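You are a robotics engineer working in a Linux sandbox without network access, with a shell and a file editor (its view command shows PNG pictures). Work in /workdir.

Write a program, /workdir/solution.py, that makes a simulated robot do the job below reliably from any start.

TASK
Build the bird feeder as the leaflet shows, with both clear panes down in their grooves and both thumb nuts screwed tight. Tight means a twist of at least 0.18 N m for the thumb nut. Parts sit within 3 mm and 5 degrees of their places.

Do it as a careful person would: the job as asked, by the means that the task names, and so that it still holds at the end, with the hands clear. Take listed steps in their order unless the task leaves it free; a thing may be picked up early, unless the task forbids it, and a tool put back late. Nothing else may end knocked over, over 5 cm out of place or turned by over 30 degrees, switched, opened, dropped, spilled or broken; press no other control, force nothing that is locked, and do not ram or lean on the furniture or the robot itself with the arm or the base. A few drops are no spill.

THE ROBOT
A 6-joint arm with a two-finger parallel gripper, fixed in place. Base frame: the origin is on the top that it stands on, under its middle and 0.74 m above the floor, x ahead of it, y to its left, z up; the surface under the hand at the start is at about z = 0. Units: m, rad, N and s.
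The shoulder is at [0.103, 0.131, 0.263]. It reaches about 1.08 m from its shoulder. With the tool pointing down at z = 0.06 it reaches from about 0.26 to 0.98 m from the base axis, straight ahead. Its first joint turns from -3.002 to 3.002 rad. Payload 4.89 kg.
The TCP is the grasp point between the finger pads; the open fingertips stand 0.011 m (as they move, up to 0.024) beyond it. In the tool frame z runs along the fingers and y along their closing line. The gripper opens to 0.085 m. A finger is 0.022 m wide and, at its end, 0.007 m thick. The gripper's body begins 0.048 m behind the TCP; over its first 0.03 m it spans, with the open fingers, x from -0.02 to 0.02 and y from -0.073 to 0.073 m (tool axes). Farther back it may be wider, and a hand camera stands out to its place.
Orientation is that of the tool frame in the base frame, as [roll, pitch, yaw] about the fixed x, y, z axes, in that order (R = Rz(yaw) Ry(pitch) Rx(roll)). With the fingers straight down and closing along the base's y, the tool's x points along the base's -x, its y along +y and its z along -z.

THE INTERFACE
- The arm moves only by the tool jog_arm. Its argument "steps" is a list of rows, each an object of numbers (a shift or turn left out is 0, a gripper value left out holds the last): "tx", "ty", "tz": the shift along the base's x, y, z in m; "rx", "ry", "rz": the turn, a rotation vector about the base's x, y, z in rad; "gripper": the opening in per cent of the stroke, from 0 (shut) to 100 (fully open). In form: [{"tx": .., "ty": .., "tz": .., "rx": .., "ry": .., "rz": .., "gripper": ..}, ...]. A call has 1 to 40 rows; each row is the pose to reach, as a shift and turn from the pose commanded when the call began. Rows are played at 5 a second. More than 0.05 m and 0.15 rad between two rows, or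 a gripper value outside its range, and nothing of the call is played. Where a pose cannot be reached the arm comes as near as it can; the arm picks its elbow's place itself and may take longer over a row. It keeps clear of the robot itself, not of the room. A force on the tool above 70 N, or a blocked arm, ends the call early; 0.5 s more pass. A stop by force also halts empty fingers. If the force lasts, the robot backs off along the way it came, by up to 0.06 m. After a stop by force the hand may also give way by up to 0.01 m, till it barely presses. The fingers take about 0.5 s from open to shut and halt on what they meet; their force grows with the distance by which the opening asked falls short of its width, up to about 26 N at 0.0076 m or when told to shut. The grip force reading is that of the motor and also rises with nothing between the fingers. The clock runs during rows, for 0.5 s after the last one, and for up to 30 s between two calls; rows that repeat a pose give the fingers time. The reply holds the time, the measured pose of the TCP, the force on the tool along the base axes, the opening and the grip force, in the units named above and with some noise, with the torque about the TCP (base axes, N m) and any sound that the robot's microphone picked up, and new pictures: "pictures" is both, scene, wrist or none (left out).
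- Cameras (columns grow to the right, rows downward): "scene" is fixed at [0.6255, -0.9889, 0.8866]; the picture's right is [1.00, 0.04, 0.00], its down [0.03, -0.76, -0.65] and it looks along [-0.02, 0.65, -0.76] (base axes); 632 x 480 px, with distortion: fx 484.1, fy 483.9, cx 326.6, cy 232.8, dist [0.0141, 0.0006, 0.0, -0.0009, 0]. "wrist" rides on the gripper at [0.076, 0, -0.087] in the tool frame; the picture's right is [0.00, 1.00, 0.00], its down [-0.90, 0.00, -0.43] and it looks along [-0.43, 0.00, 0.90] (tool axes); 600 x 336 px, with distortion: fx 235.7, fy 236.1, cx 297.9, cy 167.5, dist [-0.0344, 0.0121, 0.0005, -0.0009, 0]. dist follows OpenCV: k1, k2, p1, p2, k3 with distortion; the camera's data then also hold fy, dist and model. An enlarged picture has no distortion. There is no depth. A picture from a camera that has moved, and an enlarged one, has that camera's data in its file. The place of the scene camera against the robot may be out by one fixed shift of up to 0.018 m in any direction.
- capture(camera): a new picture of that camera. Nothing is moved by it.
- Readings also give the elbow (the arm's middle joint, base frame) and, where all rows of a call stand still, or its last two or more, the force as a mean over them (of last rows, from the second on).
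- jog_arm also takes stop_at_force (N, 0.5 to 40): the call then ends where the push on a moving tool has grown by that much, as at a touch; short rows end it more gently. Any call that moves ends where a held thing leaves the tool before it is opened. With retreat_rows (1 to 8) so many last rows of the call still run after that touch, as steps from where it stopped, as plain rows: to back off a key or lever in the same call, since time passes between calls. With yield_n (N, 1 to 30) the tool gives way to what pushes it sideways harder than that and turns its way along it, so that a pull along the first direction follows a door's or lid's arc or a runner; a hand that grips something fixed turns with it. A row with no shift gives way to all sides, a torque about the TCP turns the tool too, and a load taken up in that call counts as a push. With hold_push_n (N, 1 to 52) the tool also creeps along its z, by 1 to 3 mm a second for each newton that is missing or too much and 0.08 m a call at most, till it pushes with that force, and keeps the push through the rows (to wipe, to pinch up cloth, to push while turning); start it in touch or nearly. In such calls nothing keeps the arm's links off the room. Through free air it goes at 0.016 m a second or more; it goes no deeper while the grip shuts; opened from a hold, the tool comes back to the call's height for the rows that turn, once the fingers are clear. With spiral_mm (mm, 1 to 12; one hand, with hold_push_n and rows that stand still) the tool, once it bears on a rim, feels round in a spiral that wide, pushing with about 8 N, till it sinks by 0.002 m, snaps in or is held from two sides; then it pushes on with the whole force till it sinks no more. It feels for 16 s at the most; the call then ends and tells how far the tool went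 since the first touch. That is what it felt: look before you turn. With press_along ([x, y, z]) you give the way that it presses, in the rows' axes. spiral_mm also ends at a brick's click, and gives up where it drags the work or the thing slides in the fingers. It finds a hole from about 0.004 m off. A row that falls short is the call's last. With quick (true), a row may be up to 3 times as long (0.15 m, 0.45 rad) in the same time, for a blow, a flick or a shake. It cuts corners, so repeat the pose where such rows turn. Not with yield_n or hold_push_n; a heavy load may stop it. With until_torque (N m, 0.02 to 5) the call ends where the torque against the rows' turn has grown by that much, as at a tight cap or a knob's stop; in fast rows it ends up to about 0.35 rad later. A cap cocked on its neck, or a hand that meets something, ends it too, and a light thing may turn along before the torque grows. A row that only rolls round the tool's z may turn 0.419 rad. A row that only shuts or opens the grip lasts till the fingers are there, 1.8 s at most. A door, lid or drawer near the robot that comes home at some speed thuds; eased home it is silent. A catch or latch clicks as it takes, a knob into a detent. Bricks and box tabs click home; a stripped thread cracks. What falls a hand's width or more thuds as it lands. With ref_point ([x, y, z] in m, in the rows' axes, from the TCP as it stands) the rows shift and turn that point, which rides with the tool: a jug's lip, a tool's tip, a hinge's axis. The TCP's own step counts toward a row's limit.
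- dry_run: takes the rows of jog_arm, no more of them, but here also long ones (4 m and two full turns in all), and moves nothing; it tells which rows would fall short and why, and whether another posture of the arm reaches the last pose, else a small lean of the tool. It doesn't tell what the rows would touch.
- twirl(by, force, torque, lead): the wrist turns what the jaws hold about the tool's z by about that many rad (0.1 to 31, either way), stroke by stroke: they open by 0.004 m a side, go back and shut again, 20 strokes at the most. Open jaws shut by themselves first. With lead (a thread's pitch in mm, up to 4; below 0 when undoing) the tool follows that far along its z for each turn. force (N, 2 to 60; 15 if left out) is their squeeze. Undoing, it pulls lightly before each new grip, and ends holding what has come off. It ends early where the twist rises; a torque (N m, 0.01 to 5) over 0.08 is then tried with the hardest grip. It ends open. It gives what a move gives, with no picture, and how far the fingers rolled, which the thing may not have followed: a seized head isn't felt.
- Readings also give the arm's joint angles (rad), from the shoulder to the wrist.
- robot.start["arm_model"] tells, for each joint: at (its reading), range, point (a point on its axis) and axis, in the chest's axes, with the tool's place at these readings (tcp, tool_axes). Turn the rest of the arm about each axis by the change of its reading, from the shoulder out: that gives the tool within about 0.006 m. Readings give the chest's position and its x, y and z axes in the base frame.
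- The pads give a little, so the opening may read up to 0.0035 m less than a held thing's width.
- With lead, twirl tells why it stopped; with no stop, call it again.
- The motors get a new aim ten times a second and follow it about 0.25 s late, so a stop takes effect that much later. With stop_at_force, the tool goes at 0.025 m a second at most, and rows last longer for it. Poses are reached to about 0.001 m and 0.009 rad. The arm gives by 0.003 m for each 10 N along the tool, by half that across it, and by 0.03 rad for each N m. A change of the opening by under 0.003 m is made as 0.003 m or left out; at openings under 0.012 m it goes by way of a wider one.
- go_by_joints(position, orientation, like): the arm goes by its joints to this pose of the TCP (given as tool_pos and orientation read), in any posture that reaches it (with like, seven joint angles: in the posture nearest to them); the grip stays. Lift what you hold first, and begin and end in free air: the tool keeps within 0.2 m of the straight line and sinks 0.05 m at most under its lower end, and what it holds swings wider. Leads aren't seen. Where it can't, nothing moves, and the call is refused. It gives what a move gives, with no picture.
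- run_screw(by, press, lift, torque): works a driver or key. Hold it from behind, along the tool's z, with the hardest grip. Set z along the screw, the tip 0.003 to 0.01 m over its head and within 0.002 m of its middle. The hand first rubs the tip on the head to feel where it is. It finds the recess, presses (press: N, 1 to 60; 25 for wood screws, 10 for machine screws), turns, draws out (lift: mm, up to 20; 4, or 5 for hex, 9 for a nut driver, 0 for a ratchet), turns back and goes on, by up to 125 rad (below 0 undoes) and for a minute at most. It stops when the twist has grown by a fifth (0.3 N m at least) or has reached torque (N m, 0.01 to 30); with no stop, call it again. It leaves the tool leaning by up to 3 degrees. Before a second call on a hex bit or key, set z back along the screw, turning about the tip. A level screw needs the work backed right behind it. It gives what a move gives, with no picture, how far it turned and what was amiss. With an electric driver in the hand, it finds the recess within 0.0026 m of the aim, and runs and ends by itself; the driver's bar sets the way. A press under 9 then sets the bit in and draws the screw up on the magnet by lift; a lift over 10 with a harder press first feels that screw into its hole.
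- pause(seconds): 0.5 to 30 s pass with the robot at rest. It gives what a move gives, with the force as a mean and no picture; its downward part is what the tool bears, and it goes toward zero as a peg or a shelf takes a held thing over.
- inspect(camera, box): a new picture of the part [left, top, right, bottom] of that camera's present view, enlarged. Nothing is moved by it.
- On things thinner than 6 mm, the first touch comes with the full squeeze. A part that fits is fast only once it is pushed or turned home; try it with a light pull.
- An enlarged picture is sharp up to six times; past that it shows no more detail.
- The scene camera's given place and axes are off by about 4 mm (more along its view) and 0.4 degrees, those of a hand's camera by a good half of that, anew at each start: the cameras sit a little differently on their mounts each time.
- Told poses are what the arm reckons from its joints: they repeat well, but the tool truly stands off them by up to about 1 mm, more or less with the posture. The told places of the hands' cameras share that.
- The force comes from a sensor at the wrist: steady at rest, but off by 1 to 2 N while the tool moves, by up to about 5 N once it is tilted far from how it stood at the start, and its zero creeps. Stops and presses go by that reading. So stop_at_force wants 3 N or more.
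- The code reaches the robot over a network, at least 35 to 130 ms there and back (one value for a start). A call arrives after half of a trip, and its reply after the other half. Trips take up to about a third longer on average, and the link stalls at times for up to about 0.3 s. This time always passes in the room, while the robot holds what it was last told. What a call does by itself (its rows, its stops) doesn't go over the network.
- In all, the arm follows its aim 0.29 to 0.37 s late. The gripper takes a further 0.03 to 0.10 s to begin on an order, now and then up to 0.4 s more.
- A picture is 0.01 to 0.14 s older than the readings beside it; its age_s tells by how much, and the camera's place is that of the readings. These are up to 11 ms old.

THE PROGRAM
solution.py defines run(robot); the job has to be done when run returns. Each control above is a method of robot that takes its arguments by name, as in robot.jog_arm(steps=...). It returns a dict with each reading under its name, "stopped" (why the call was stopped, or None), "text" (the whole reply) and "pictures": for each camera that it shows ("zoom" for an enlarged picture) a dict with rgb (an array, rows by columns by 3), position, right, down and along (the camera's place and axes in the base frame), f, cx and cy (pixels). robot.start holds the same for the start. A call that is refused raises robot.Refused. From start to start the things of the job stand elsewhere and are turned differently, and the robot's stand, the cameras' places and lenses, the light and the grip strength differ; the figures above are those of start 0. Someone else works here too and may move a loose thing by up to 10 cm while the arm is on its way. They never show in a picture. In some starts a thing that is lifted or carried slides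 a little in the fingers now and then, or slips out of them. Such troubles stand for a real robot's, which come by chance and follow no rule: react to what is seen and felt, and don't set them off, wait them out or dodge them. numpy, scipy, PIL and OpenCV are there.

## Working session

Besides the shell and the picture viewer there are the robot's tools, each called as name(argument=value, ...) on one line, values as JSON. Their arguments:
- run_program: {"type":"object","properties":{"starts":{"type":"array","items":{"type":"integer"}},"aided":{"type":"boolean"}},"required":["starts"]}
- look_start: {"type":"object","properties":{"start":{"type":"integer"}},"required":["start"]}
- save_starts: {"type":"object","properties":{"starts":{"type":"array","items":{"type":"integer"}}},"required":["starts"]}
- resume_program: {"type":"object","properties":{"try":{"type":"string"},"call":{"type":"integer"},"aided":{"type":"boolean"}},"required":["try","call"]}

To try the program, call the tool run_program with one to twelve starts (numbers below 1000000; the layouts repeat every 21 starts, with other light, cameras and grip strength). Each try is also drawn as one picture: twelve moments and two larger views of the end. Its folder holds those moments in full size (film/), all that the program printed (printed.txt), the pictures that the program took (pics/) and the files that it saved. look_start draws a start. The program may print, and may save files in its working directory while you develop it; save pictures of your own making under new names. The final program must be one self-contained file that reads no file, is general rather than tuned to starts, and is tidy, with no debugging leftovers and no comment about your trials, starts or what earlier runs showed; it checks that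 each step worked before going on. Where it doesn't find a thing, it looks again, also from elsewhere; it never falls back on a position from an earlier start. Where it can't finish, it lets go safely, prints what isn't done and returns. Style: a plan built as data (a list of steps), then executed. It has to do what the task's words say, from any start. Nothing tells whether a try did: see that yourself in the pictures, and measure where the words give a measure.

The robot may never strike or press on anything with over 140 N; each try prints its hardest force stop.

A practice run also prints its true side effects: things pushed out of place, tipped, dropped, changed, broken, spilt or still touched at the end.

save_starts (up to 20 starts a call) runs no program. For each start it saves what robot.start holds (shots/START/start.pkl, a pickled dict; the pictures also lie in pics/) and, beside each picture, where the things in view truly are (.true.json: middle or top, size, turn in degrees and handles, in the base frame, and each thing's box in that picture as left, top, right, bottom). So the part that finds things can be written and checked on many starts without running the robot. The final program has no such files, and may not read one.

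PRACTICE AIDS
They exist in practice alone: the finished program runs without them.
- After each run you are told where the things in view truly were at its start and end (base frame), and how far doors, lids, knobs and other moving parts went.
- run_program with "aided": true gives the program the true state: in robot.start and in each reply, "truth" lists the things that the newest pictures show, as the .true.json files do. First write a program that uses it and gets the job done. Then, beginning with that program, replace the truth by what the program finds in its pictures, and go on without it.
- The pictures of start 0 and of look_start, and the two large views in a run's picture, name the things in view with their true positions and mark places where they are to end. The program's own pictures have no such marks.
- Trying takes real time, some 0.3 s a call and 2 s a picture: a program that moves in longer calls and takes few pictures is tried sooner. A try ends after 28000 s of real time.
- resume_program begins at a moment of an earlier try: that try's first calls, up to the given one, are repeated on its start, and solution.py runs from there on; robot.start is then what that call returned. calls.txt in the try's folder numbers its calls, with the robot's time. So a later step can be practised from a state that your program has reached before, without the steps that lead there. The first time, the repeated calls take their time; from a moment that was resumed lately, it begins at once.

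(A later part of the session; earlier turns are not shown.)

run_program(starts=[1008,1009,1010,1011,1015,1019,1022,1023,1024,1025,1026,1027], aided=true)

```text
start 1008: the program ran to its end; ended at 1199 s after 543 calls; force stops 0; side effects: none; picture: runs/044_start1008/film.png
truly, at the start (base frame, m): feeder floor middle [0.557, -0.267, 0.085], turned -54.0 degrees; gable middle [0.384, 0.002, 0.061], turned -115.0 degrees; hopper pane middle [0.347, -0.079, 0.044], turned -25.0 degrees; perch middle [0.462, -0.499, 0.02], turned -38.0 degrees; suet peg middle [0.632, -0.506, 0.045], turned -65.0 degrees; suet roll middle [0.598, -0.653, 0.023], turned 9.0 degrees; water dish middle [0.291, -0.147, 0.017], turned -50.0 degrees; sealing washer middle [0.356, -0.333, 0.005], turned 8.0 degrees; gable middle [0.408, 0.053, 0.061], turned -115.0 degrees; hopper pane middle [0.364, -0.043, 0.044], turned -25.0 degrees; perch middle [0.49, -0.465, 0.02], turned -38.0 degrees; suet peg middle [0.676, -0.485, 0.045], turned -65.0 degrees; suet roll middle [0.664, -0.606, 0.023], turned 123.0 degrees; water dish middle [0.198, -0.281, 0.017], turned 56.0 degrees; sealing washer middle [0.48, -0.596, 0.005], turned -84.0 degrees; seed wedge middle [0.281, -0.256, 0.013], turned -50.0 degrees
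truly, at the end (base frame, m): feeder floor middle [0.556, -0.266, 0.085], turned -54.0 degrees; gable middle [0.598, -0.322, 0.073], turned 126.0 degrees; perch middle [0.488, -0.317, 0.036], turned -54.0 degrees; suet peg middle [0.444, -0.19, 0.046], turned -50.0 degrees; suet roll middle [0.444, -0.189, 0.041], turned 36.0 degrees; water dish middle [0.596, -0.395, 0.023], turned -67.0 degrees; sealing washer middle [0.597, -0.322, 0.152], turned 39.0 degrees; gable middle [0.515, -0.209, 0.073], turned -54.0 degrees; perch middle [0.625, -0.216, 0.036], turned -53.0 degrees; suet peg middle [0.668, -0.342, 0.046], turned -58.0 degrees; suet roll middle [0.668, -0.342, 0.041], turned 141.0 degrees; water dish middle [0.516, -0.136, 0.023], turned 104.0 degrees; sealing washer middle [0.514, -0.209, 0.152], turned -59.0 degrees; feeder roof middle [0.557, -0.266, 0.119], turned 127.0 degrees; thumb nut middle [0.514, -0.209, 0.165], turned -92.0 degrees; thumb nut middle [0.597, -0.322, 0.165], turned -93.0 degrees
left [] t=1199

start 1009: the program ran to its end; ended at 1153 s after 480 calls; force stops 0; side effects: none; picture: runs/044_start1009/film.png
truly, at the start (base frame, m): feeder floor middle [0.556, -0.264, 0.085], turned -46.0 degrees; gable middle [0.381, -0.084, 0.061], turned -158.0 degrees; hopper pane middle [0.299, -0.118, 0.044], turned -68.0 degrees; perch middle [0.429, -0.451, 0.02], turned -34.0 degrees; suet peg middle [0.634, -0.572, 0.045], turned -14.0 degrees; suet roll middle [0.763, -0.684, 0.023], turned -32.0 degrees; water dish middle [0.235, -0.182, 0.017], turned -32.0 degrees; sealing washer middle [0.641, -0.698, 0.005], turned -20.0 degrees; gable middle [0.434, -0.063, 0.061], turned -158.0 degrees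; hopper pane middle [0.336, -0.103, 0.044], turned -68.0 degrees; perch middle [0.454, -0.415, 0.02], turned -34.0 degrees; suet peg middle [0.645, -0.526, 0.045], turned -14.0 degrees; suet roll middle [0.514, -0.547, 0.023], turned -48.0 degrees; water dish middle [0.178, -0.249, 0.017], turned -83.0 degrees; sealing washer middle [0.313, -0.411, 0.005], turned 94.0 degrees; seed wedge middle [0.28, -0.331, 0.013], turned -75.0 degrees
truly, at the end (base frame, m): feeder floor middle [0.555, -0.263, 0.085], turned -47.0 degrees; gable middle [0.507, -0.213, 0.073], turned -47.0 degrees; hopper pane middle [0.529, -0.288, 0.068], turned -46.0 degrees; perch middle [0.493, -0.322, 0.036], turned -47.0 degrees; suet peg middle [0.434, -0.201, 0.046], turned -3.0 degrees; suet roll middle [0.435, -0.202, 0.041], turned -27.0 degrees; water dish middle [0.611, -0.388, 0.023], turned -21.0 degrees; sealing washer middle [0.507, -0.213, 0.152], turned -7.0 degrees; gable middle [0.603, -0.314, 0.073], turned 133.0 degrees; perch middle [0.617, -0.205, 0.036], turned -46.0 degrees; suet peg middle [0.675, -0.325, 0.046], turned -7.0 degrees; suet roll middle [0.676, -0.325, 0.041], turned -34.0 degrees; water dish middle [0.499, -0.14, 0.023], turned -43.0 degrees; sealing washer middle [0.603, -0.314, 0.152], turned 127.0 degrees; seed wedge middle [0.555, -0.264, 0.031], turned -46.0 degrees; feeder roof middle [0.555, -0.264, 0.119], turned -46.0 degrees
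left [] t=1153

start 1010: the program ran to its end; ended at 1435 s after 629 calls; force stops 0; side effects: none; picture: runs/044_start1010/film.png
truly, at the start (base frame, m): feeder floor middle [0.536, -0.296, 0.085], turned -42.0 degrees; gable middle [0.315, -0.086, 0.061], turned -104.0 degrees; hopper pane middle [0.293, -0.172, 0.044], turned -14.0 degrees; perch middle [0.393, -0.437, 0.02], turned -54.0 degrees; suet peg middle [0.494, -0.539, 0.045], turned -54.0 degrees; suet roll middle [0.663, -0.505, 0.023], turned -41.0 degrees; water dish middle [0.276, -0.404, 0.017], turned 43.0 degrees; sealing washer middle [0.658, -0.591, 0.005], turned -106.0 degrees; gable middle [0.329, -0.031, 0.061], turned -104.0 degrees; hopper pane middle [0.303, -0.133, 0.044], turned -14.0 degrees; perch middle [0.429, -0.411, 0.02], turned -54.0 degrees; suet peg middle [0.533, -0.51, 0.045], turned -54.0 degrees; suet roll middle [0.606, -0.675, 0.023], turned 12.0 degrees; water dish middle [0.188, -0.196, 0.017], turned 109.0 degrees; sealing washer middle [0.731, -0.25, 0.005], turned 178.0 degrees; seed wedge middle [0.296, -0.332, 0.013], turned -51.0 degrees
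truly, at the end (base frame, m): feeder floor middle [0.535, -0.295, 0.085], turned -42.0 degrees; gable middle [0.588, -0.341, 0.073], turned 139.0 degrees; perch middle [0.479, -0.359, 0.036], turned -41.0 degrees; suet peg middle [0.409, -0.243, 0.046], turned -37.0 degrees; suet roll middle [0.661, -0.346, 0.041], turned -35.0 degrees; water dish middle [0.601, -0.413, 0.023], turned 87.0 degrees; sealing washer middle [0.483, -0.249, 0.152], turned -102.0 degrees; gable middle [0.483, -0.249, 0.073], turned -41.0 degrees; perch middle [0.591, -0.231, 0.036], turned -41.0 degrees; suet peg middle [0.661, -0.346, 0.046], turned -30.0 degrees; suet roll middle [0.41, -0.243, 0.041], turned 18.0 degrees; water dish middle [0.47, -0.176, 0.023], turned 141.0 degrees; sealing washer middle [0.588, -0.341, 0.152], turned 175.0 degrees; feeder roof middle [0.535, -0.295, 0.119], turned 139.0 degrees; thumb nut middle [0.483, -0.249, 0.165], turned 33.0 degrees; thumb nut middle [0.587, -0.341, 0.165], turned 160.0 degrees
Trouble with the water dish: the water dish left the fingers
Trouble with the pane: the pane left the fingers
Trouble with the roof: the roof left the fingers
left [] t=1435

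start 1011: the program ran to its end; ended at 1130 s after 493 calls; force stops 0; side effects: none; picture: runs/044_start1011/film.png
truly, at the start (base frame, m): feeder floor middle [0.565, -0.273, 0.085], turned -40.0 degrees; gable middle [0.385, -0.077, 0.061], turned -143.0 degrees; hopper pane middle [0.314, -0.13, 0.044], turned -53.0 degrees; perch middle [0.405, -0.459, 0.02], turned -37.0 degrees; suet peg middle [0.482, -0.547, 0.045], turned -48.0 degrees; suet roll middle [0.848, -0.667, 0.023], turned 37.0 degrees; water dish middle [0.269, -0.199, 0.017], turned -16.0 degrees; sealing washer middle [0.772, -0.595, 0.005], turned 8.0 degrees; gable middle [0.431, -0.043, 0.061], turned -143.0 degrees; hopper pane middle [0.346, -0.106, 0.044], turned -53.0 degrees; perch middle [0.431, -0.423, 0.02], turned -37.0 degrees; suet peg middle [0.518, -0.515, 0.045], turned -48.0 degrees; suet roll middle [0.72, -0.704, 0.023], turned 177.0 degrees; water dish middle [0.294, 0.005, 0.017], turned -50.0 degrees; sealing washer middle [0.593, -0.535, 0.005], turned 120.0 degrees; seed wedge middle [0.328, -0.278, 0.013], turned -34.0 degrees
truly, at the end (base frame, m): feeder floor middle [0.564, -0.271, 0.085], turned -40.0 degrees; gable middle [0.618, -0.316, 0.073], turned 141.0 degrees; hopper pane middle [0.541, -0.299, 0.068], turned -40.0 degrees; perch middle [0.51, -0.337, 0.036], turned -39.0 degrees; suet peg middle [0.437, -0.225, 0.046], turned -33.0 degrees; suet roll middle [0.437, -0.225, 0.041], turned 97.0 degrees; water dish middle [0.634, -0.387, 0.023], turned 15.0 degrees; sealing washer middle [0.51, -0.227, 0.152], turned 148.0 degrees; gable middle [0.51, -0.227, 0.073], turned -39.0 degrees; perch middle [0.618,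 -0.207, 0.036], turned -40.0 degrees; suet peg middle [0.691, -0.318, 0.046], turned -25.0 degrees; suet roll middle [0.691, -0.318, 0.041], turned 179.0 degrees; water dish middle [0.493, -0.156, 0.023], turned -29.0 degrees; sealing washer middle [0.617, -0.316, 0.152], turned 137.0 degrees; feeder roof middle [0.564, -0.272, 0.119], turned -40.0 degrees; thumb nut middle [0.51, -0.227, 0.165], turned 23.0 degrees
left [] t=1130

start 1015: the program ran to its end; ended at 1064 s after 474 calls; force stops 0; side effects: none; picture: runs/044_start1015/film.png
truly, at the start (base frame, m): feeder floor middle [0.519, -0.328, 0.085], turned -42.0 degrees; gable middle [0.351, -0.044, 0.061], turned -127.0 degrees; hopper pane middle [0.297, -0.115, 0.044], turned -37.0 degrees; perch middle [0.375, -0.49, 0.02], turned -31.0 degrees; suet peg middle [0.447, -0.584, 0.045], turned -55.0 degrees; suet roll middle [0.541, -0.665, 0.023], turned 5.0 degrees; water dish middle [0.16, -0.329, 0.017], turned 178.0 degrees; sealing washer middle [0.616, -0.773, 0.005], turned -12.0 degrees; gable middle [0.385, 0.001, 0.061], turned -127.0 degrees; hopper pane middle [0.321, -0.083, 0.044], turned -37.0 degrees; perch middle [0.397, -0.452, 0.02], turned -31.0 degrees; suet peg middle [0.486, -0.557, 0.045], turned -55.0 degrees; suet roll middle [0.668, -0.73, 0.023], turned 53.0 degrees; water dish middle [0.253, -0.201, 0.017], turned -27.0 degrees; sealing washer middle [0.67, -0.469, 0.005], turned -88.0 degrees; seed wedge middle [0.288, -0.309, 0.013], turned -54.0 degrees
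truly, at the end (base frame, m): feeder floor middle [0.517, -0.327, 0.085], turned -42.0 degrees; gable middle [0.569, -0.374, 0.073], turned 138.0 degrees; perch middle [0.461, -0.39, 0.036], turned -43.0 degrees; suet peg middle [0.392, -0.274, 0.046], turned -39.0 degrees; suet roll middle [0.642, -0.38, 0.041], turned 20.0 degrees; water dish middle [0.453, -0.207, 0.023], turned -133.0 degrees; sealing washer middle [0.466, -0.28, 0.152], turned -6.0 degrees; gable middle [0.466, -0.28, 0.073], turned -43.0 degrees; hopper pane middle [0.493, -0.354, 0.068], turned -42.0 degrees; perch middle [0.574, -0.264, 0.036], turned -43.0 degrees; suet peg middle [0.642, -0.38, 0.046], turned -35.0 degrees; suet roll middle [0.392, -0.273, 0.041], turned -144.0 degrees; water dish middle [0.581, -0.446, 0.023], turned -28.0 degrees; sealing washer middle [0.569, -0.374, 0.152], turned -85.0 degrees; feeder roof middle [0.518, -0.327, 0.119], turned -42.0 degrees; thumb nut middle [0.569, -0.374, 0.165], turned 49.0 degrees
left [] t=1064

start 1019: the program ran to its end; ended at 1327 s after 616 calls; force stops 0; side effects: none; picture: runs/044_start1019/film.png
truly, at the start (base frame, m): feeder floor middle [0.576, -0.26, 0.085], turned -45.0 degrees; gable middle [0.405, -0.055, 0.061], turned -148.0 degrees; hopper pane middle [0.33, -0.102, 0.044], turned -58.0 degrees; perch middle [0.408, -0.449, 0.02], turned -41.0 degrees; suet peg middle [0.513, -0.505, 0.045], turned -55.0 degrees; suet roll middle [0.648, -0.586, 0.023], turned 117.0 degrees; water dish middle [0.213, -0.235, 0.017], turned -136.0 degrees; sealing washer middle [0.691, -0.754, 0.005], turned 139.0 degrees; gable middle [0.453, -0.025, 0.061], turned -148.0 degrees; hopper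 pane middle [0.364, -0.081, 0.044], turned -58.0 degrees; perch middle [0.437, -0.416, 0.02], turned -41.0 degrees; suet peg middle [0.553, -0.478, 0.045], turned -55.0 degrees; suet roll middle [0.722, -0.67, 0.023], turned -147.0 degrees; water dish middle [0.253, -0.172, 0.017], turned -31.0 degrees; sealing washer middle [0.573, -0.666, 0.005], turned -90.0 degrees; seed wedge middle [0.292, -0.32, 0.013], turned -3.0 degrees
truly, at the end (base frame, m): feeder floor middle [0.575, -0.26, 0.085], turned -45.0 degrees; perch middle [0.516, -0.32, 0.036], turned -45.0 degrees; suet peg middle [0.453, -0.201, 0.046], turned -43.0 degrees; suet roll middle [0.698, -0.318, 0.041], turned 121.0 degrees; water dish middle [0.516, -0.137, 0.023], turned -104.0 degrees; sealing washer middle [0.526, -0.211, 0.152], turned 149.0 degrees; gable middle [0.625, -0.309, 0.073], turned 135.0 degrees; perch middle [0.635, -0.199, 0.036], turned -45.0 degrees; suet peg middle [0.698, -0.317, 0.046], turned -64.0 degrees; suet roll middle [0.453, -0.202, 0.041], turned -144.0 degrees; water dish middle [0.635, -0.382, 0.023], turned -11.0 degrees; sealing washer middle [0.625, -0.309, 0.152], turned -74.0 degrees; feeder roof middle [0.576, -0.26, 0.119], turned 136.0 degrees; thumb nut middle [0.525, -0.21, 0.165], turned 34.0 degrees; thumb nut middle [0.625, -0.309, 0.165], turned -111.0 degrees; leaflet middle [0.772, -0.089, 0.133], turned -51.0 degrees
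Trouble with the suet peg: the suet peg left the fingers
Trouble with the pane: the pane left the fingers
Trouble with the pane: the pane left the fingers
left [] t=1327

start 1022: the program ran to its end; ended at 1095 s after 478 calls; force stops 0; side effects: none; picture: runs/044_start1022/film.png
truly, at the start (base frame, m): feeder floor middle [0.443, -0.357, 0.085], turned -46.0 degrees; gable middle [0.282, -0.15, 0.061], turned -131.0 degrees; hopper pane middle [0.224, -0.217, 0.044], turned -41.0 degrees; perch middle [0.339, -0.515, 0.02], turned -44.0 degrees; suet peg middle [0.424, -0.61, 0.045], turned -39.0 degrees; suet roll middle [0.649, -0.687, 0.023], turned -12.0 degrees; water dish middle [0.16, -0.262, 0.017], turned -109.0 degrees; sealing washer middle [0.613, -0.63, 0.005], turned -134.0 degrees; gable middle [0.319, -0.107, 0.061], turned -131.0 degrees; hopper pane middle [0.25, -0.187, 0.044], turned -41.0 degrees; perch middle [0.37, -0.483, 0.02], turned -44.0 degrees; suet peg middle [0.454, -0.572, 0.045], turned -39.0 degrees; suet roll middle [0.676, -0.805, 0.023], turned -73.0 degrees; water dish middle [0.326, -0.006, 0.017], turned -123.0 degrees; sealing washer middle [0.483, -0.64, 0.005], turned -40.0 degrees; seed wedge middle [0.244, -0.398, 0.013], turned -52.0 degrees
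truly, at the end (base frame, m): feeder floor middle [0.443, -0.355, 0.085], turned -47.0 degrees; gable middle [0.491, -0.406, 0.073], turned 134.0 degrees; perch middle [0.382, -0.413, 0.036], turned -47.0 degrees; suet peg middle [0.322, -0.293, 0.046], turned -30.0 degrees; suet roll middle [0.564, -0.417, 0.041], turned -7.0 degrees; water dish middle [0.497, -0.479, 0.023], turned -95.0 degrees; sealing washer middle [0.395, -0.304, 0.152], turned -132.0 degrees; gable middle [0.395, -0.304, 0.073], turned -47.0 degrees; perch middle [0.505, -0.297, 0.036], turned -47.0 degrees; suet peg middle [0.563, -0.417, 0.046], turned -21.0 degrees; suet roll middle [0.322, -0.292, 0.041], turned 57.0 degrees; water dish middle [0.387, -0.231, 0.023], turned 178.0 degrees; sealing washer middle [0.491, -0.406, 0.152], turned -41.0 degrees; feeder roof middle [0.443, -0.355, 0.119], turned 133.0 degrees; thumb nut middle [0.395, -0.304, 0.165], turned 156.0 degrees; thumb nut middle [0.491, -0.406, 0.165], turned 54.0 degrees
left [] t=1095

start 1023: the program ran to its end; ended at 1176 s after 511 calls; force stops 0; side effects: none; picture: runs/044_start1023/film.png
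truly, at the start (base frame, m): feeder floor middle [0.525, -0.285, 0.085], turned -41.0 degrees; gable middle [0.34, -0.099, 0.061], turned -139.0 degrees; hopper pane middle [0.273, -0.157, 0.044], turned -49.0 degrees; perch middle [0.403, -0.441, 0.02], turned -47.0 degrees; suet peg middle [0.497, -0.564, 0.045], turned -17.0 degrees; suet roll middle [0.68, -0.601, 0.023], turned 47.0 degrees; water dish middle [0.406, 0.029, 0.017], turned -91.0 degrees; sealing washer middle [0.551, -0.649, 0.005], turned -155.0 degrees; gable middle [0.383, -0.061, 0.061], turned -139.0 degrees; hopper pane middle [0.303, -0.131, 0.044], turned -49.0 degrees; perch middle [0.435, -0.411, 0.02], turned -47.0 degrees; suet peg middle [0.511, -0.518, 0.045], turned -17.0 degrees; suet roll middle [0.622, -0.52, 0.023], turned 3.0 degrees; water dish middle [0.201, -0.247, 0.017], turned -8.0 degrees; sealing washer middle [0.738, -0.679, 0.005], turned -18.0 degrees; seed wedge middle [0.297, -0.31, 0.013], turned -81.0 degrees
truly, at the end (base frame, m): feeder floor middle [0.523, -0.284, 0.085], turned -41.0 degrees; gable middle [0.576, -0.33, 0.073], turned 138.0 degrees; perch middle [0.468, -0.348, 0.036], turned -41.0 degrees; suet peg middle [0.397, -0.233, 0.046], turned -6.0 degrees; suet roll middle [0.397, -0.233, 0.041], turned 49.0 degrees; water dish middle [0.456, -0.166, 0.023], turned -145.0 degrees; sealing washer middle [0.576, -0.33, 0.152], turned -130.0 degrees; gable middle [0.47, -0.238, 0.073], turned -42.0 degrees; perch middle [0.58, -0.22, 0.036], turned -41.0 degrees; suet peg middle [0.649, -0.334, 0.046], turned 7.0 degrees; suet roll middle [0.649, -0.335, 0.041], turned 19.0 degrees; water dish middle [0.59, -0.401, 0.023], turned 7.0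 degrees; sealing washer middle [0.47, -0.237, 0.152], turned 150.0 degrees; feeder roof middle [0.523, -0.284, 0.119], turned -41.0 degrees; thumb nut middle [0.47, -0.238, 0.165], turned 122.0 degrees; thumb nut middle [0.576, -0.33, 0.165], turned 58.0 degrees
left [] t=1176

start 1024: the program ran to its end; ended at 1192 s after 515 calls; force stops 0; side effects: none; picture: runs/044_start1024/film.png
truly, at the start (base frame, m): feeder floor middle [0.558, -0.323, 0.085], turned -46.0 degrees; gable middle [0.412, -0.115, 0.061], turned -152.0 degrees; hopper pane middle [0.334, -0.157, 0.044], turned -62.0 degrees; perch middle [0.415, -0.478, 0.02], turned -44.0 degrees; suet peg middle [0.509, -0.551, 0.045], turned -50.0 degrees; suet roll middle [0.67, -0.714, 0.023], turned 29.0 degrees; water dish middle [0.184, -0.187, 0.017], turned -175.0 degrees; sealing washer middle [0.928, -0.597, 0.005], turned 59.0 degrees; gable middle [0.463, -0.088, 0.061], turned -152.0 degrees; hopper pane middle [0.369, -0.138, 0.044], turned -62.0 degrees; perch middle [0.445, -0.446, 0.02], turned -44.0 degrees; suet peg middle [0.546, -0.52, 0.045], turned -50.0 degrees; suet roll middle [0.631, -0.6, 0.023], turned -178.0 degrees; water dish middle [0.254, -0.052, 0.017], turned -73.0 degrees; sealing washer middle [0.677, -0.252, 0.005], turned -41.0 degrees; seed wedge middle [0.326, -0.327, 0.013], turned 167.0 degrees
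truly, at the end (base frame, m): feeder floor middle [0.557, -0.322, 0.085], turned -46.0 degrees; gable middle [0.509, -0.272, 0.073], turned -46.0 degrees; perch middle [0.496, -0.381, 0.036], turned -46.0 degrees; suet peg middle [0.436, -0.261, 0.046], turned -29.0 degrees; suet roll middle [0.437, -0.261, 0.041], turned 33.0 degrees; water dish middle [0.614, -0.446, 0.023], turned 164.0 degrees; sealing washer middle [0.509, -0.272, 0.152], turned 30.0 degrees; gable middle [0.606, -0.373, 0.073], turned 134.0 degrees; perch middle [0.619, -0.264, 0.036], turned -46.0 degrees; suet peg middle [0.678, -0.383, 0.046], turned -42.0 degrees; suet roll middle [0.679, -0.383, 0.041], turned -164.0 degrees; water dish middle [0.501, -0.199, 0.023], turned -103.0 degrees; sealing washer middle [0.606, -0.372, 0.152], turned 23.0 degrees; feeder roof middle [0.558, -0.322, 0.119], turned 134.0 degrees; thumb nut middle [0.606, -0.373, 0.165], turned 148.0 degrees; thumb nut middle [0.509, -0.272, 0.165], turned 72.0 degrees
Trouble with the thumb nut: the thumb nut left the fingers
left [] t=1192

start 1025: the program ran to its end; ended at 4072 s after 1247 calls; force stops 0; side effects: none; picture: runs/044_start1025/film.png
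truly, at the start (base frame, m): feeder floor middle [0.255, 0.544, 0.085], turned 44.0 degrees; gable middle [0.055, 0.329, 0.061], turned -67.0 degrees; hopper pane middle [0.089, 0.247, 0.044], turned 23.0 degrees; perch middle [0.431, 0.423, 0.02], turned 37.0 degrees; suet peg middle [0.562, 0.539, 0.045], turned 76.0 degrees; suet roll middle [0.661, 0.645, 0.023], turned 150.0 degrees; water dish middle [0.258, 0.229, 0.017], turned -93.0 degrees; sealing washer middle [0.64, 0.717, 0.005], turned 91.0 degrees; gable middle [0.033, 0.381, 0.061], turned -67.0 degrees; hopper pane middle [0.074, 0.284, 0.044], turned 23.0 degrees; perch middle [0.404, 0.458, 0.02], turned 37.0 degrees; suet peg middle [0.515, 0.551, 0.045], turned 76.0 degrees; suet roll middle [0.503, 0.674, 0.023], turned 107.0 degrees; water dish middle [0.198, 0.149, 0.017], turned 18.0 degrees; sealing washer middle [0.468, 0.618, 0.005], turned 110.0 degrees; seed wedge middle [0.363, 0.32, 0.013], turned -36.0 degrees
truly, at the end (base frame, m): feeder floor middle [0.254, 0.546, 0.085], turned 44.0 degrees; gable middle [0.204, 0.496, 0.073], turned 44.0 degrees; perch middle [0.313, 0.485, 0.036], turned 44.0 degrees; suet peg middle [0.194, 0.424, 0.046], turned 95.0 degrees; suet roll middle [0.194, 0.424, 0.041], turned 175.0 degrees; water dish middle [0.376, 0.603, 0.023], turned -71.0 degrees; sealing washer middle [0.205, 0.497, 0.152], turned 116.0 degrees; gable middle [0.304, 0.595, 0.073], turned -136.0 degrees; perch middle [0.195, 0.607, 0.036], turned 44.0 degrees; suet peg middle [0.314, 0.668, 0.046], turned 102.0 degrees; suet roll middle [0.314, 0.667, 0.041], turned 123.0 degrees; water dish middle [0.131, 0.488, 0.023], turned 100.0 degrees; sealing washer middle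 [0.304, 0.596, 0.152], turned 110.0 degrees; feeder roof middle [0.254, 0.547, 0.119], turned 44.0 degrees; thumb nut middle [0.304, 0.595, 0.165], turned -172.0 degrees; thumb nut middle [0.204, 0.497, 0.165], turned 77.0 degrees
Trouble with the thumb nut: the thumb nut left the fingers
left [] t=4072

start 1026: the program ran to its end; ended at 1168 s after 487 calls; force stops 0; side effects: none; picture: runs/044_start1026/film.png
truly, at the start (base frame, m): feeder floor middle [0.474, -0.375, 0.085], turned -45.0 degrees; gable middle [0.303, -0.159, 0.061], turned -135.0 degrees; hopper pane middle [0.241, -0.222, 0.044], turned -45.0 degrees; perch middle [0.319, -0.501, 0.02], turned -69.0 degrees; suet peg middle [0.41, -0.618, 0.045], turned -33.0 degrees; suet roll middle [0.571, -0.709, 0.023], turned -117.0 degrees; water dish middle [0.13, -0.332, 0.017], turned -22.0 degrees; sealing washer middle [0.645, -0.752, 0.005], turned -168.0 degrees; gable middle [0.343, -0.118, 0.061], turned -135.0 degrees; hopper pane middle [0.269, -0.193, 0.044], turned -45.0 degrees; perch middle [0.36, -0.485, 0.02], turned -69.0 degrees; suet peg middle [0.436, -0.578, 0.045], turned -33.0 degrees; suet roll middle [0.807, -0.736, 0.023], turned 26.0 degrees; water dish middle [0.257, -0.021, 0.017], turned -129.0 degrees; sealing washer middle [0.646, -0.818, 0.005], turned -167.0 degrees; seed wedge middle [0.246, -0.414, 0.013], turned 52.0 degrees
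truly, at the end (base frame, m): feeder floor middle [0.473, -0.373, 0.085], turned -45.0 degrees; gable middle [0.523, -0.423, 0.073], turned 135.0 degrees; hopper pane middle [0.448, -0.399, 0.068], turned -45.0 degrees; perch middle [0.413, -0.433, 0.036], turned -45.0 degrees; suet peg middle [0.352, -0.314, 0.046], turned -26.0 degrees; suet roll middle [0.595, -0.432, 0.041], turned -105.0 degrees; water dish middle [0.532, -0.495, 0.023], turned 16.0 degrees; sealing washer middle [0.523, -0.423, 0.152], turned -23.0 degrees; gable middle [0.424, -0.323, 0.073], turned -45.0 degrees; perch middle [0.534, -0.313, 0.036], turned -45.0 degrees; suet peg middle [0.596, -0.432, 0.046], turned 0.0 degrees; suet roll middle [0.352, -0.314, 0.041], turned 64.0 degrees; water dish middle [0.415, -0.25, 0.023], turned -71.0 degrees; sealing washer middle [0.425, -0.323, 0.152], turned -9.0 degrees; seed wedge middle [0.474, -0.373, 0.031], turned -46.0 degrees; feeder roof middle [0.474, -0.373, 0.119], turned -45.0 degrees
left [] t=1168

start 1027: the program ran to its end; ended at 1382 s after 630 calls; force stops 0; side effects: none; picture: runs/044_start1027/film.png
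truly, at the start (base frame, m): feeder floor middle [0.551, -0.315, 0.085], turned -44.0 degrees; gable middle [0.332, -0.142, 0.061], turned -124.0 degrees; hopper pane middle [0.283, -0.216, 0.044], turned -34.0 degrees; perch middle [0.389, -0.469, 0.02], turned -20.0 degrees; suet peg middle [0.505, -0.567, 0.045], turned -82.0 degrees; suet roll middle [0.609, -0.68, 0.023], turned -55.0 degrees; water dish middle [0.194, -0.273, 0.017], turned -48.0 degrees; sealing washer middle [0.48, -0.645, 0.005], turned -120.0 degrees; gable middle [0.364, -0.095, 0.061], turned -124.0 degrees; hopper pane middle [0.305, -0.182, 0.044], turned -34.0 degrees; perch middle [0.404, -0.427, 0.02], turned -20.0 degrees; suet peg middle [0.552, -0.561, 0.045], turned -82.0 degrees; suet roll middle [0.786, -0.76, 0.023], turned -45.0 degrees; water dish middle [0.432, -0.007, 0.017], turned 50.0 degrees; sealing washer middle [0.675, -0.655, 0.005], turned -93.0 degrees; seed wedge middle [0.258, -0.375, 0.013], turned -59.0 degrees
truly, at the end (base frame, m): feeder floor middle [0.55, -0.314, 0.085], turned -44.0 degrees; gable middle [0.599, -0.363, 0.073], turned 136.0 degrees; hopper pane middle [0.525, -0.341, 0.068], turned -44.0 degrees; perch middle [0.491, -0.376, 0.036], turned -44.0 degrees; suet peg middle [0.426, -0.258, 0.046], turned -77.0 degrees; suet roll middle [0.673, -0.371, 0.041], turned -70.0 degrees; water dish middle [0.489, -0.193, 0.023], turned 6.0 degrees; sealing washer middle [0.599, -0.363, 0.152], turned -97.0 degrees; gable middle [0.499, -0.266, 0.073], turned -44.0 degrees; perch middle [0.609, -0.254, 0.036], turned -44.0 degrees; suet peg middle [0.673, -0.371, 0.046], turned -70.0 degrees; suet roll middle [0.427, -0.258, 0.041],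 turned 3.0 degrees; water dish middle [0.61, -0.435, 0.023], turned 25.0 degrees; sealing washer middle [0.499, -0.266, 0.152], turned -81.0 degrees; feeder roof middle [0.55, -0.315, 0.119], turned -44.0 degrees; thumb nut middle [0.499, -0.266, 0.165], turned -98.0 degrees
Trouble with the suet roll: the suet roll left the fingers
Trouble with the gable: the gable left the fingers
Trouble with the pane: the pane left the fingers
left [] t=1382
```

```bash
cd /workdir; grep -n "^STEP\| ! \|< found\|< choose\|> drag\|< check\|> tighten\|> twirl" runs/044_start1025/trace.txt | sed -n '/STEP 16/,$p' | cut -c1-150 | head -120
```

```text
1051:STEP 16 thumb nut call 427 t=730
1054: < choose cost 0.0 pinch (0, 0, 11) lean 0 open 43 berth feeder floor
1069: ! advance: the thumb nut left the fingers
1121: < found [516.7 764.8   0. ] [-0.0, 0.0, -55.2] 
1152: < choose cost 0.0 pinch (0, 0, 11) lean 0 open 43 berth feeder floor
1195: > twirl thumb nut 
1242: < check  [-0.3  0.1 -4.1] [0.34, 0.49, -0.0]
1245: < choose cost 0.1 pinch (0, 0, 11) lean 1 open 43 berth feeder floor
1312: > twirl thumb nut 
1359: < check  [-0.5 -0.2 -4.1] [-0.12, 0.18, 0.0]
1362: < choose cost 0.1 pinch (0, 0, 11) lean 0 open 43 berth feeder floor
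1429: > twirl thumb nut 
1476: < check  [-0.5  0.1 -4.2] [-0.13, 0.67, 0.0]
1479: < choose cost 0.1 pinch (0, 0, 11) lean 1 open 43 berth feeder floor
1546: > twirl thumb nut 
1593: < check  [-0.6 -0.1 -3.6] [-0.53, 1.26, 0.01]
1596: < choose cost 0.2 pinch (0, 0, 11) lean 1 open 43 berth feeder floor
1702: > twirl thumb nut 
1749: < check  [-0.2  0.1 -3.5] [-0.08, 0.85, 0.0]
1751: > tighten thumb nut 
1754: > twirl thumb nut 
1805: < check  [ 0.6  0.8 -0.7] [3.71, -0.84, 0.03]
1807: > tighten thumb nut 
1810: > twirl thumb nut 
1861: < check  [ 0.2  0.7 -3.9] [0.3, -0.31, 0.0]
1864: < choose cost 0.1 pinch (0, 0, 11) lean 0 open 43 berth feeder floor
1971: > twirl thumb nut 
2018: < check  [-0.1  0.1 -3.8] [0.16, 0.83, -0.0]
2021: < choose cost 0.1 pinch (0, 0, 11) lean 1 open 43 berth feeder floor
2173: < check  [-0.8 -0.3 -3.8] [-0.27, 1.85, 0.0]
2176: < choose cost 0.1 pinch (0, 0, 11) lean 2 open 43 berth feeder floor
2263: < check  [-0.3  0.2 -3.7] [-0.02, 0.63, 0.0]
2266: < choose cost 0.1 pinch (0, 0, 11) lean 1 open 43 berth feeder floor
2378: < check  [-0.2  0.1 -3.2] [-0.81, 1.81, 0.01]
2380: > tighten thumb nut 
2383: > twirl thumb nut 
2434: < check  [ 0.1  1.5 -1. ] [3.87, 0.2, -0.01]
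2436: > tighten thumb nut 
2439: > twirl thumb nut 
2490: < check  [ 0.2  0.8 -4. ] [0.89, -0.52, 0.0]
2493: < choose cost 0.2 pinch (0, 0, 11) lean 1 open 43 berth feeder floor
2600: > twirl thumb nut 
2647: < check  [-0.5 -0.7 -3.9] [-0.34, 0.84, 0.0]
2650: < choose cost 0.1 pinch (0, 0, 11) lean 1 open 43 berth feeder floor
2757: > twirl thumb nut 
2807: < check  [-0.4 -0.1 -3.7] [0.19, 1.61, -0.0]
2810: < choose cost 0.1 pinch (0, 0, 11) lean 2 open 43 berth feeder floor
2916: > twirl thumb nut 
2963: < check  [-0.5  0.2 -4.2] [0.22, 0.06, -0.0]
2966: < choose cost 0.1 pinch (0, 0, 11) lean 0 open 43 berth feeder floor
3054: < check  [ 0.1 -0.  -4.1] [-0.04, 0.32, 0.0]
3057: < choose cost 0.1 pinch (0, 0, 11) lean 0 open 43 berth feeder floor
3145: < check  [-0.2 -0.1 -3.9] [-0.37, 0.53, 0.0]
3148: < choose cost 0.1 pinch (0, 0, 11) lean 1 open 43 berth feeder floor
3255: > twirl thumb nut 
3302: < check  [-0.3 -0.3 -4. ] [-0.78, -0.09, -0.0]
3305: < choose cost 0.2 pinch (0, 0, 11) lean 1 open 43 berth feeder floor
3376: < check LOST [-0.6  0.4 -1.4] [-0.09, 1.35, 0.0]
3439: < found [283.6 558.2 148.5] [-0.0, -0.36, 76.47] 
3469: < choose cost 0.0 pinch (0, 0, 11) lean 0 open 43 berth feeder floor
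3496: > twirl thumb nut 
3529: < check  [ 1.1 -0.2 -1. ] [-0.4, 0.44, 0.0]
3530:STEP 17 thumb nut call 1204 t=3842
3533: < choose cost 2.7 pinch (0, 0, 11) lean 22 open 43 berth feeder floor
3592: < check  [-0.   0.3  8.1] [-0.14, 1.07, 0.0]
3594: > tighten thumb nut 
3597: > twirl thumb nut 
3629: < check  [ 1.1 -0.5 -0.8] [-2.47, -1.5, -0.03]
```

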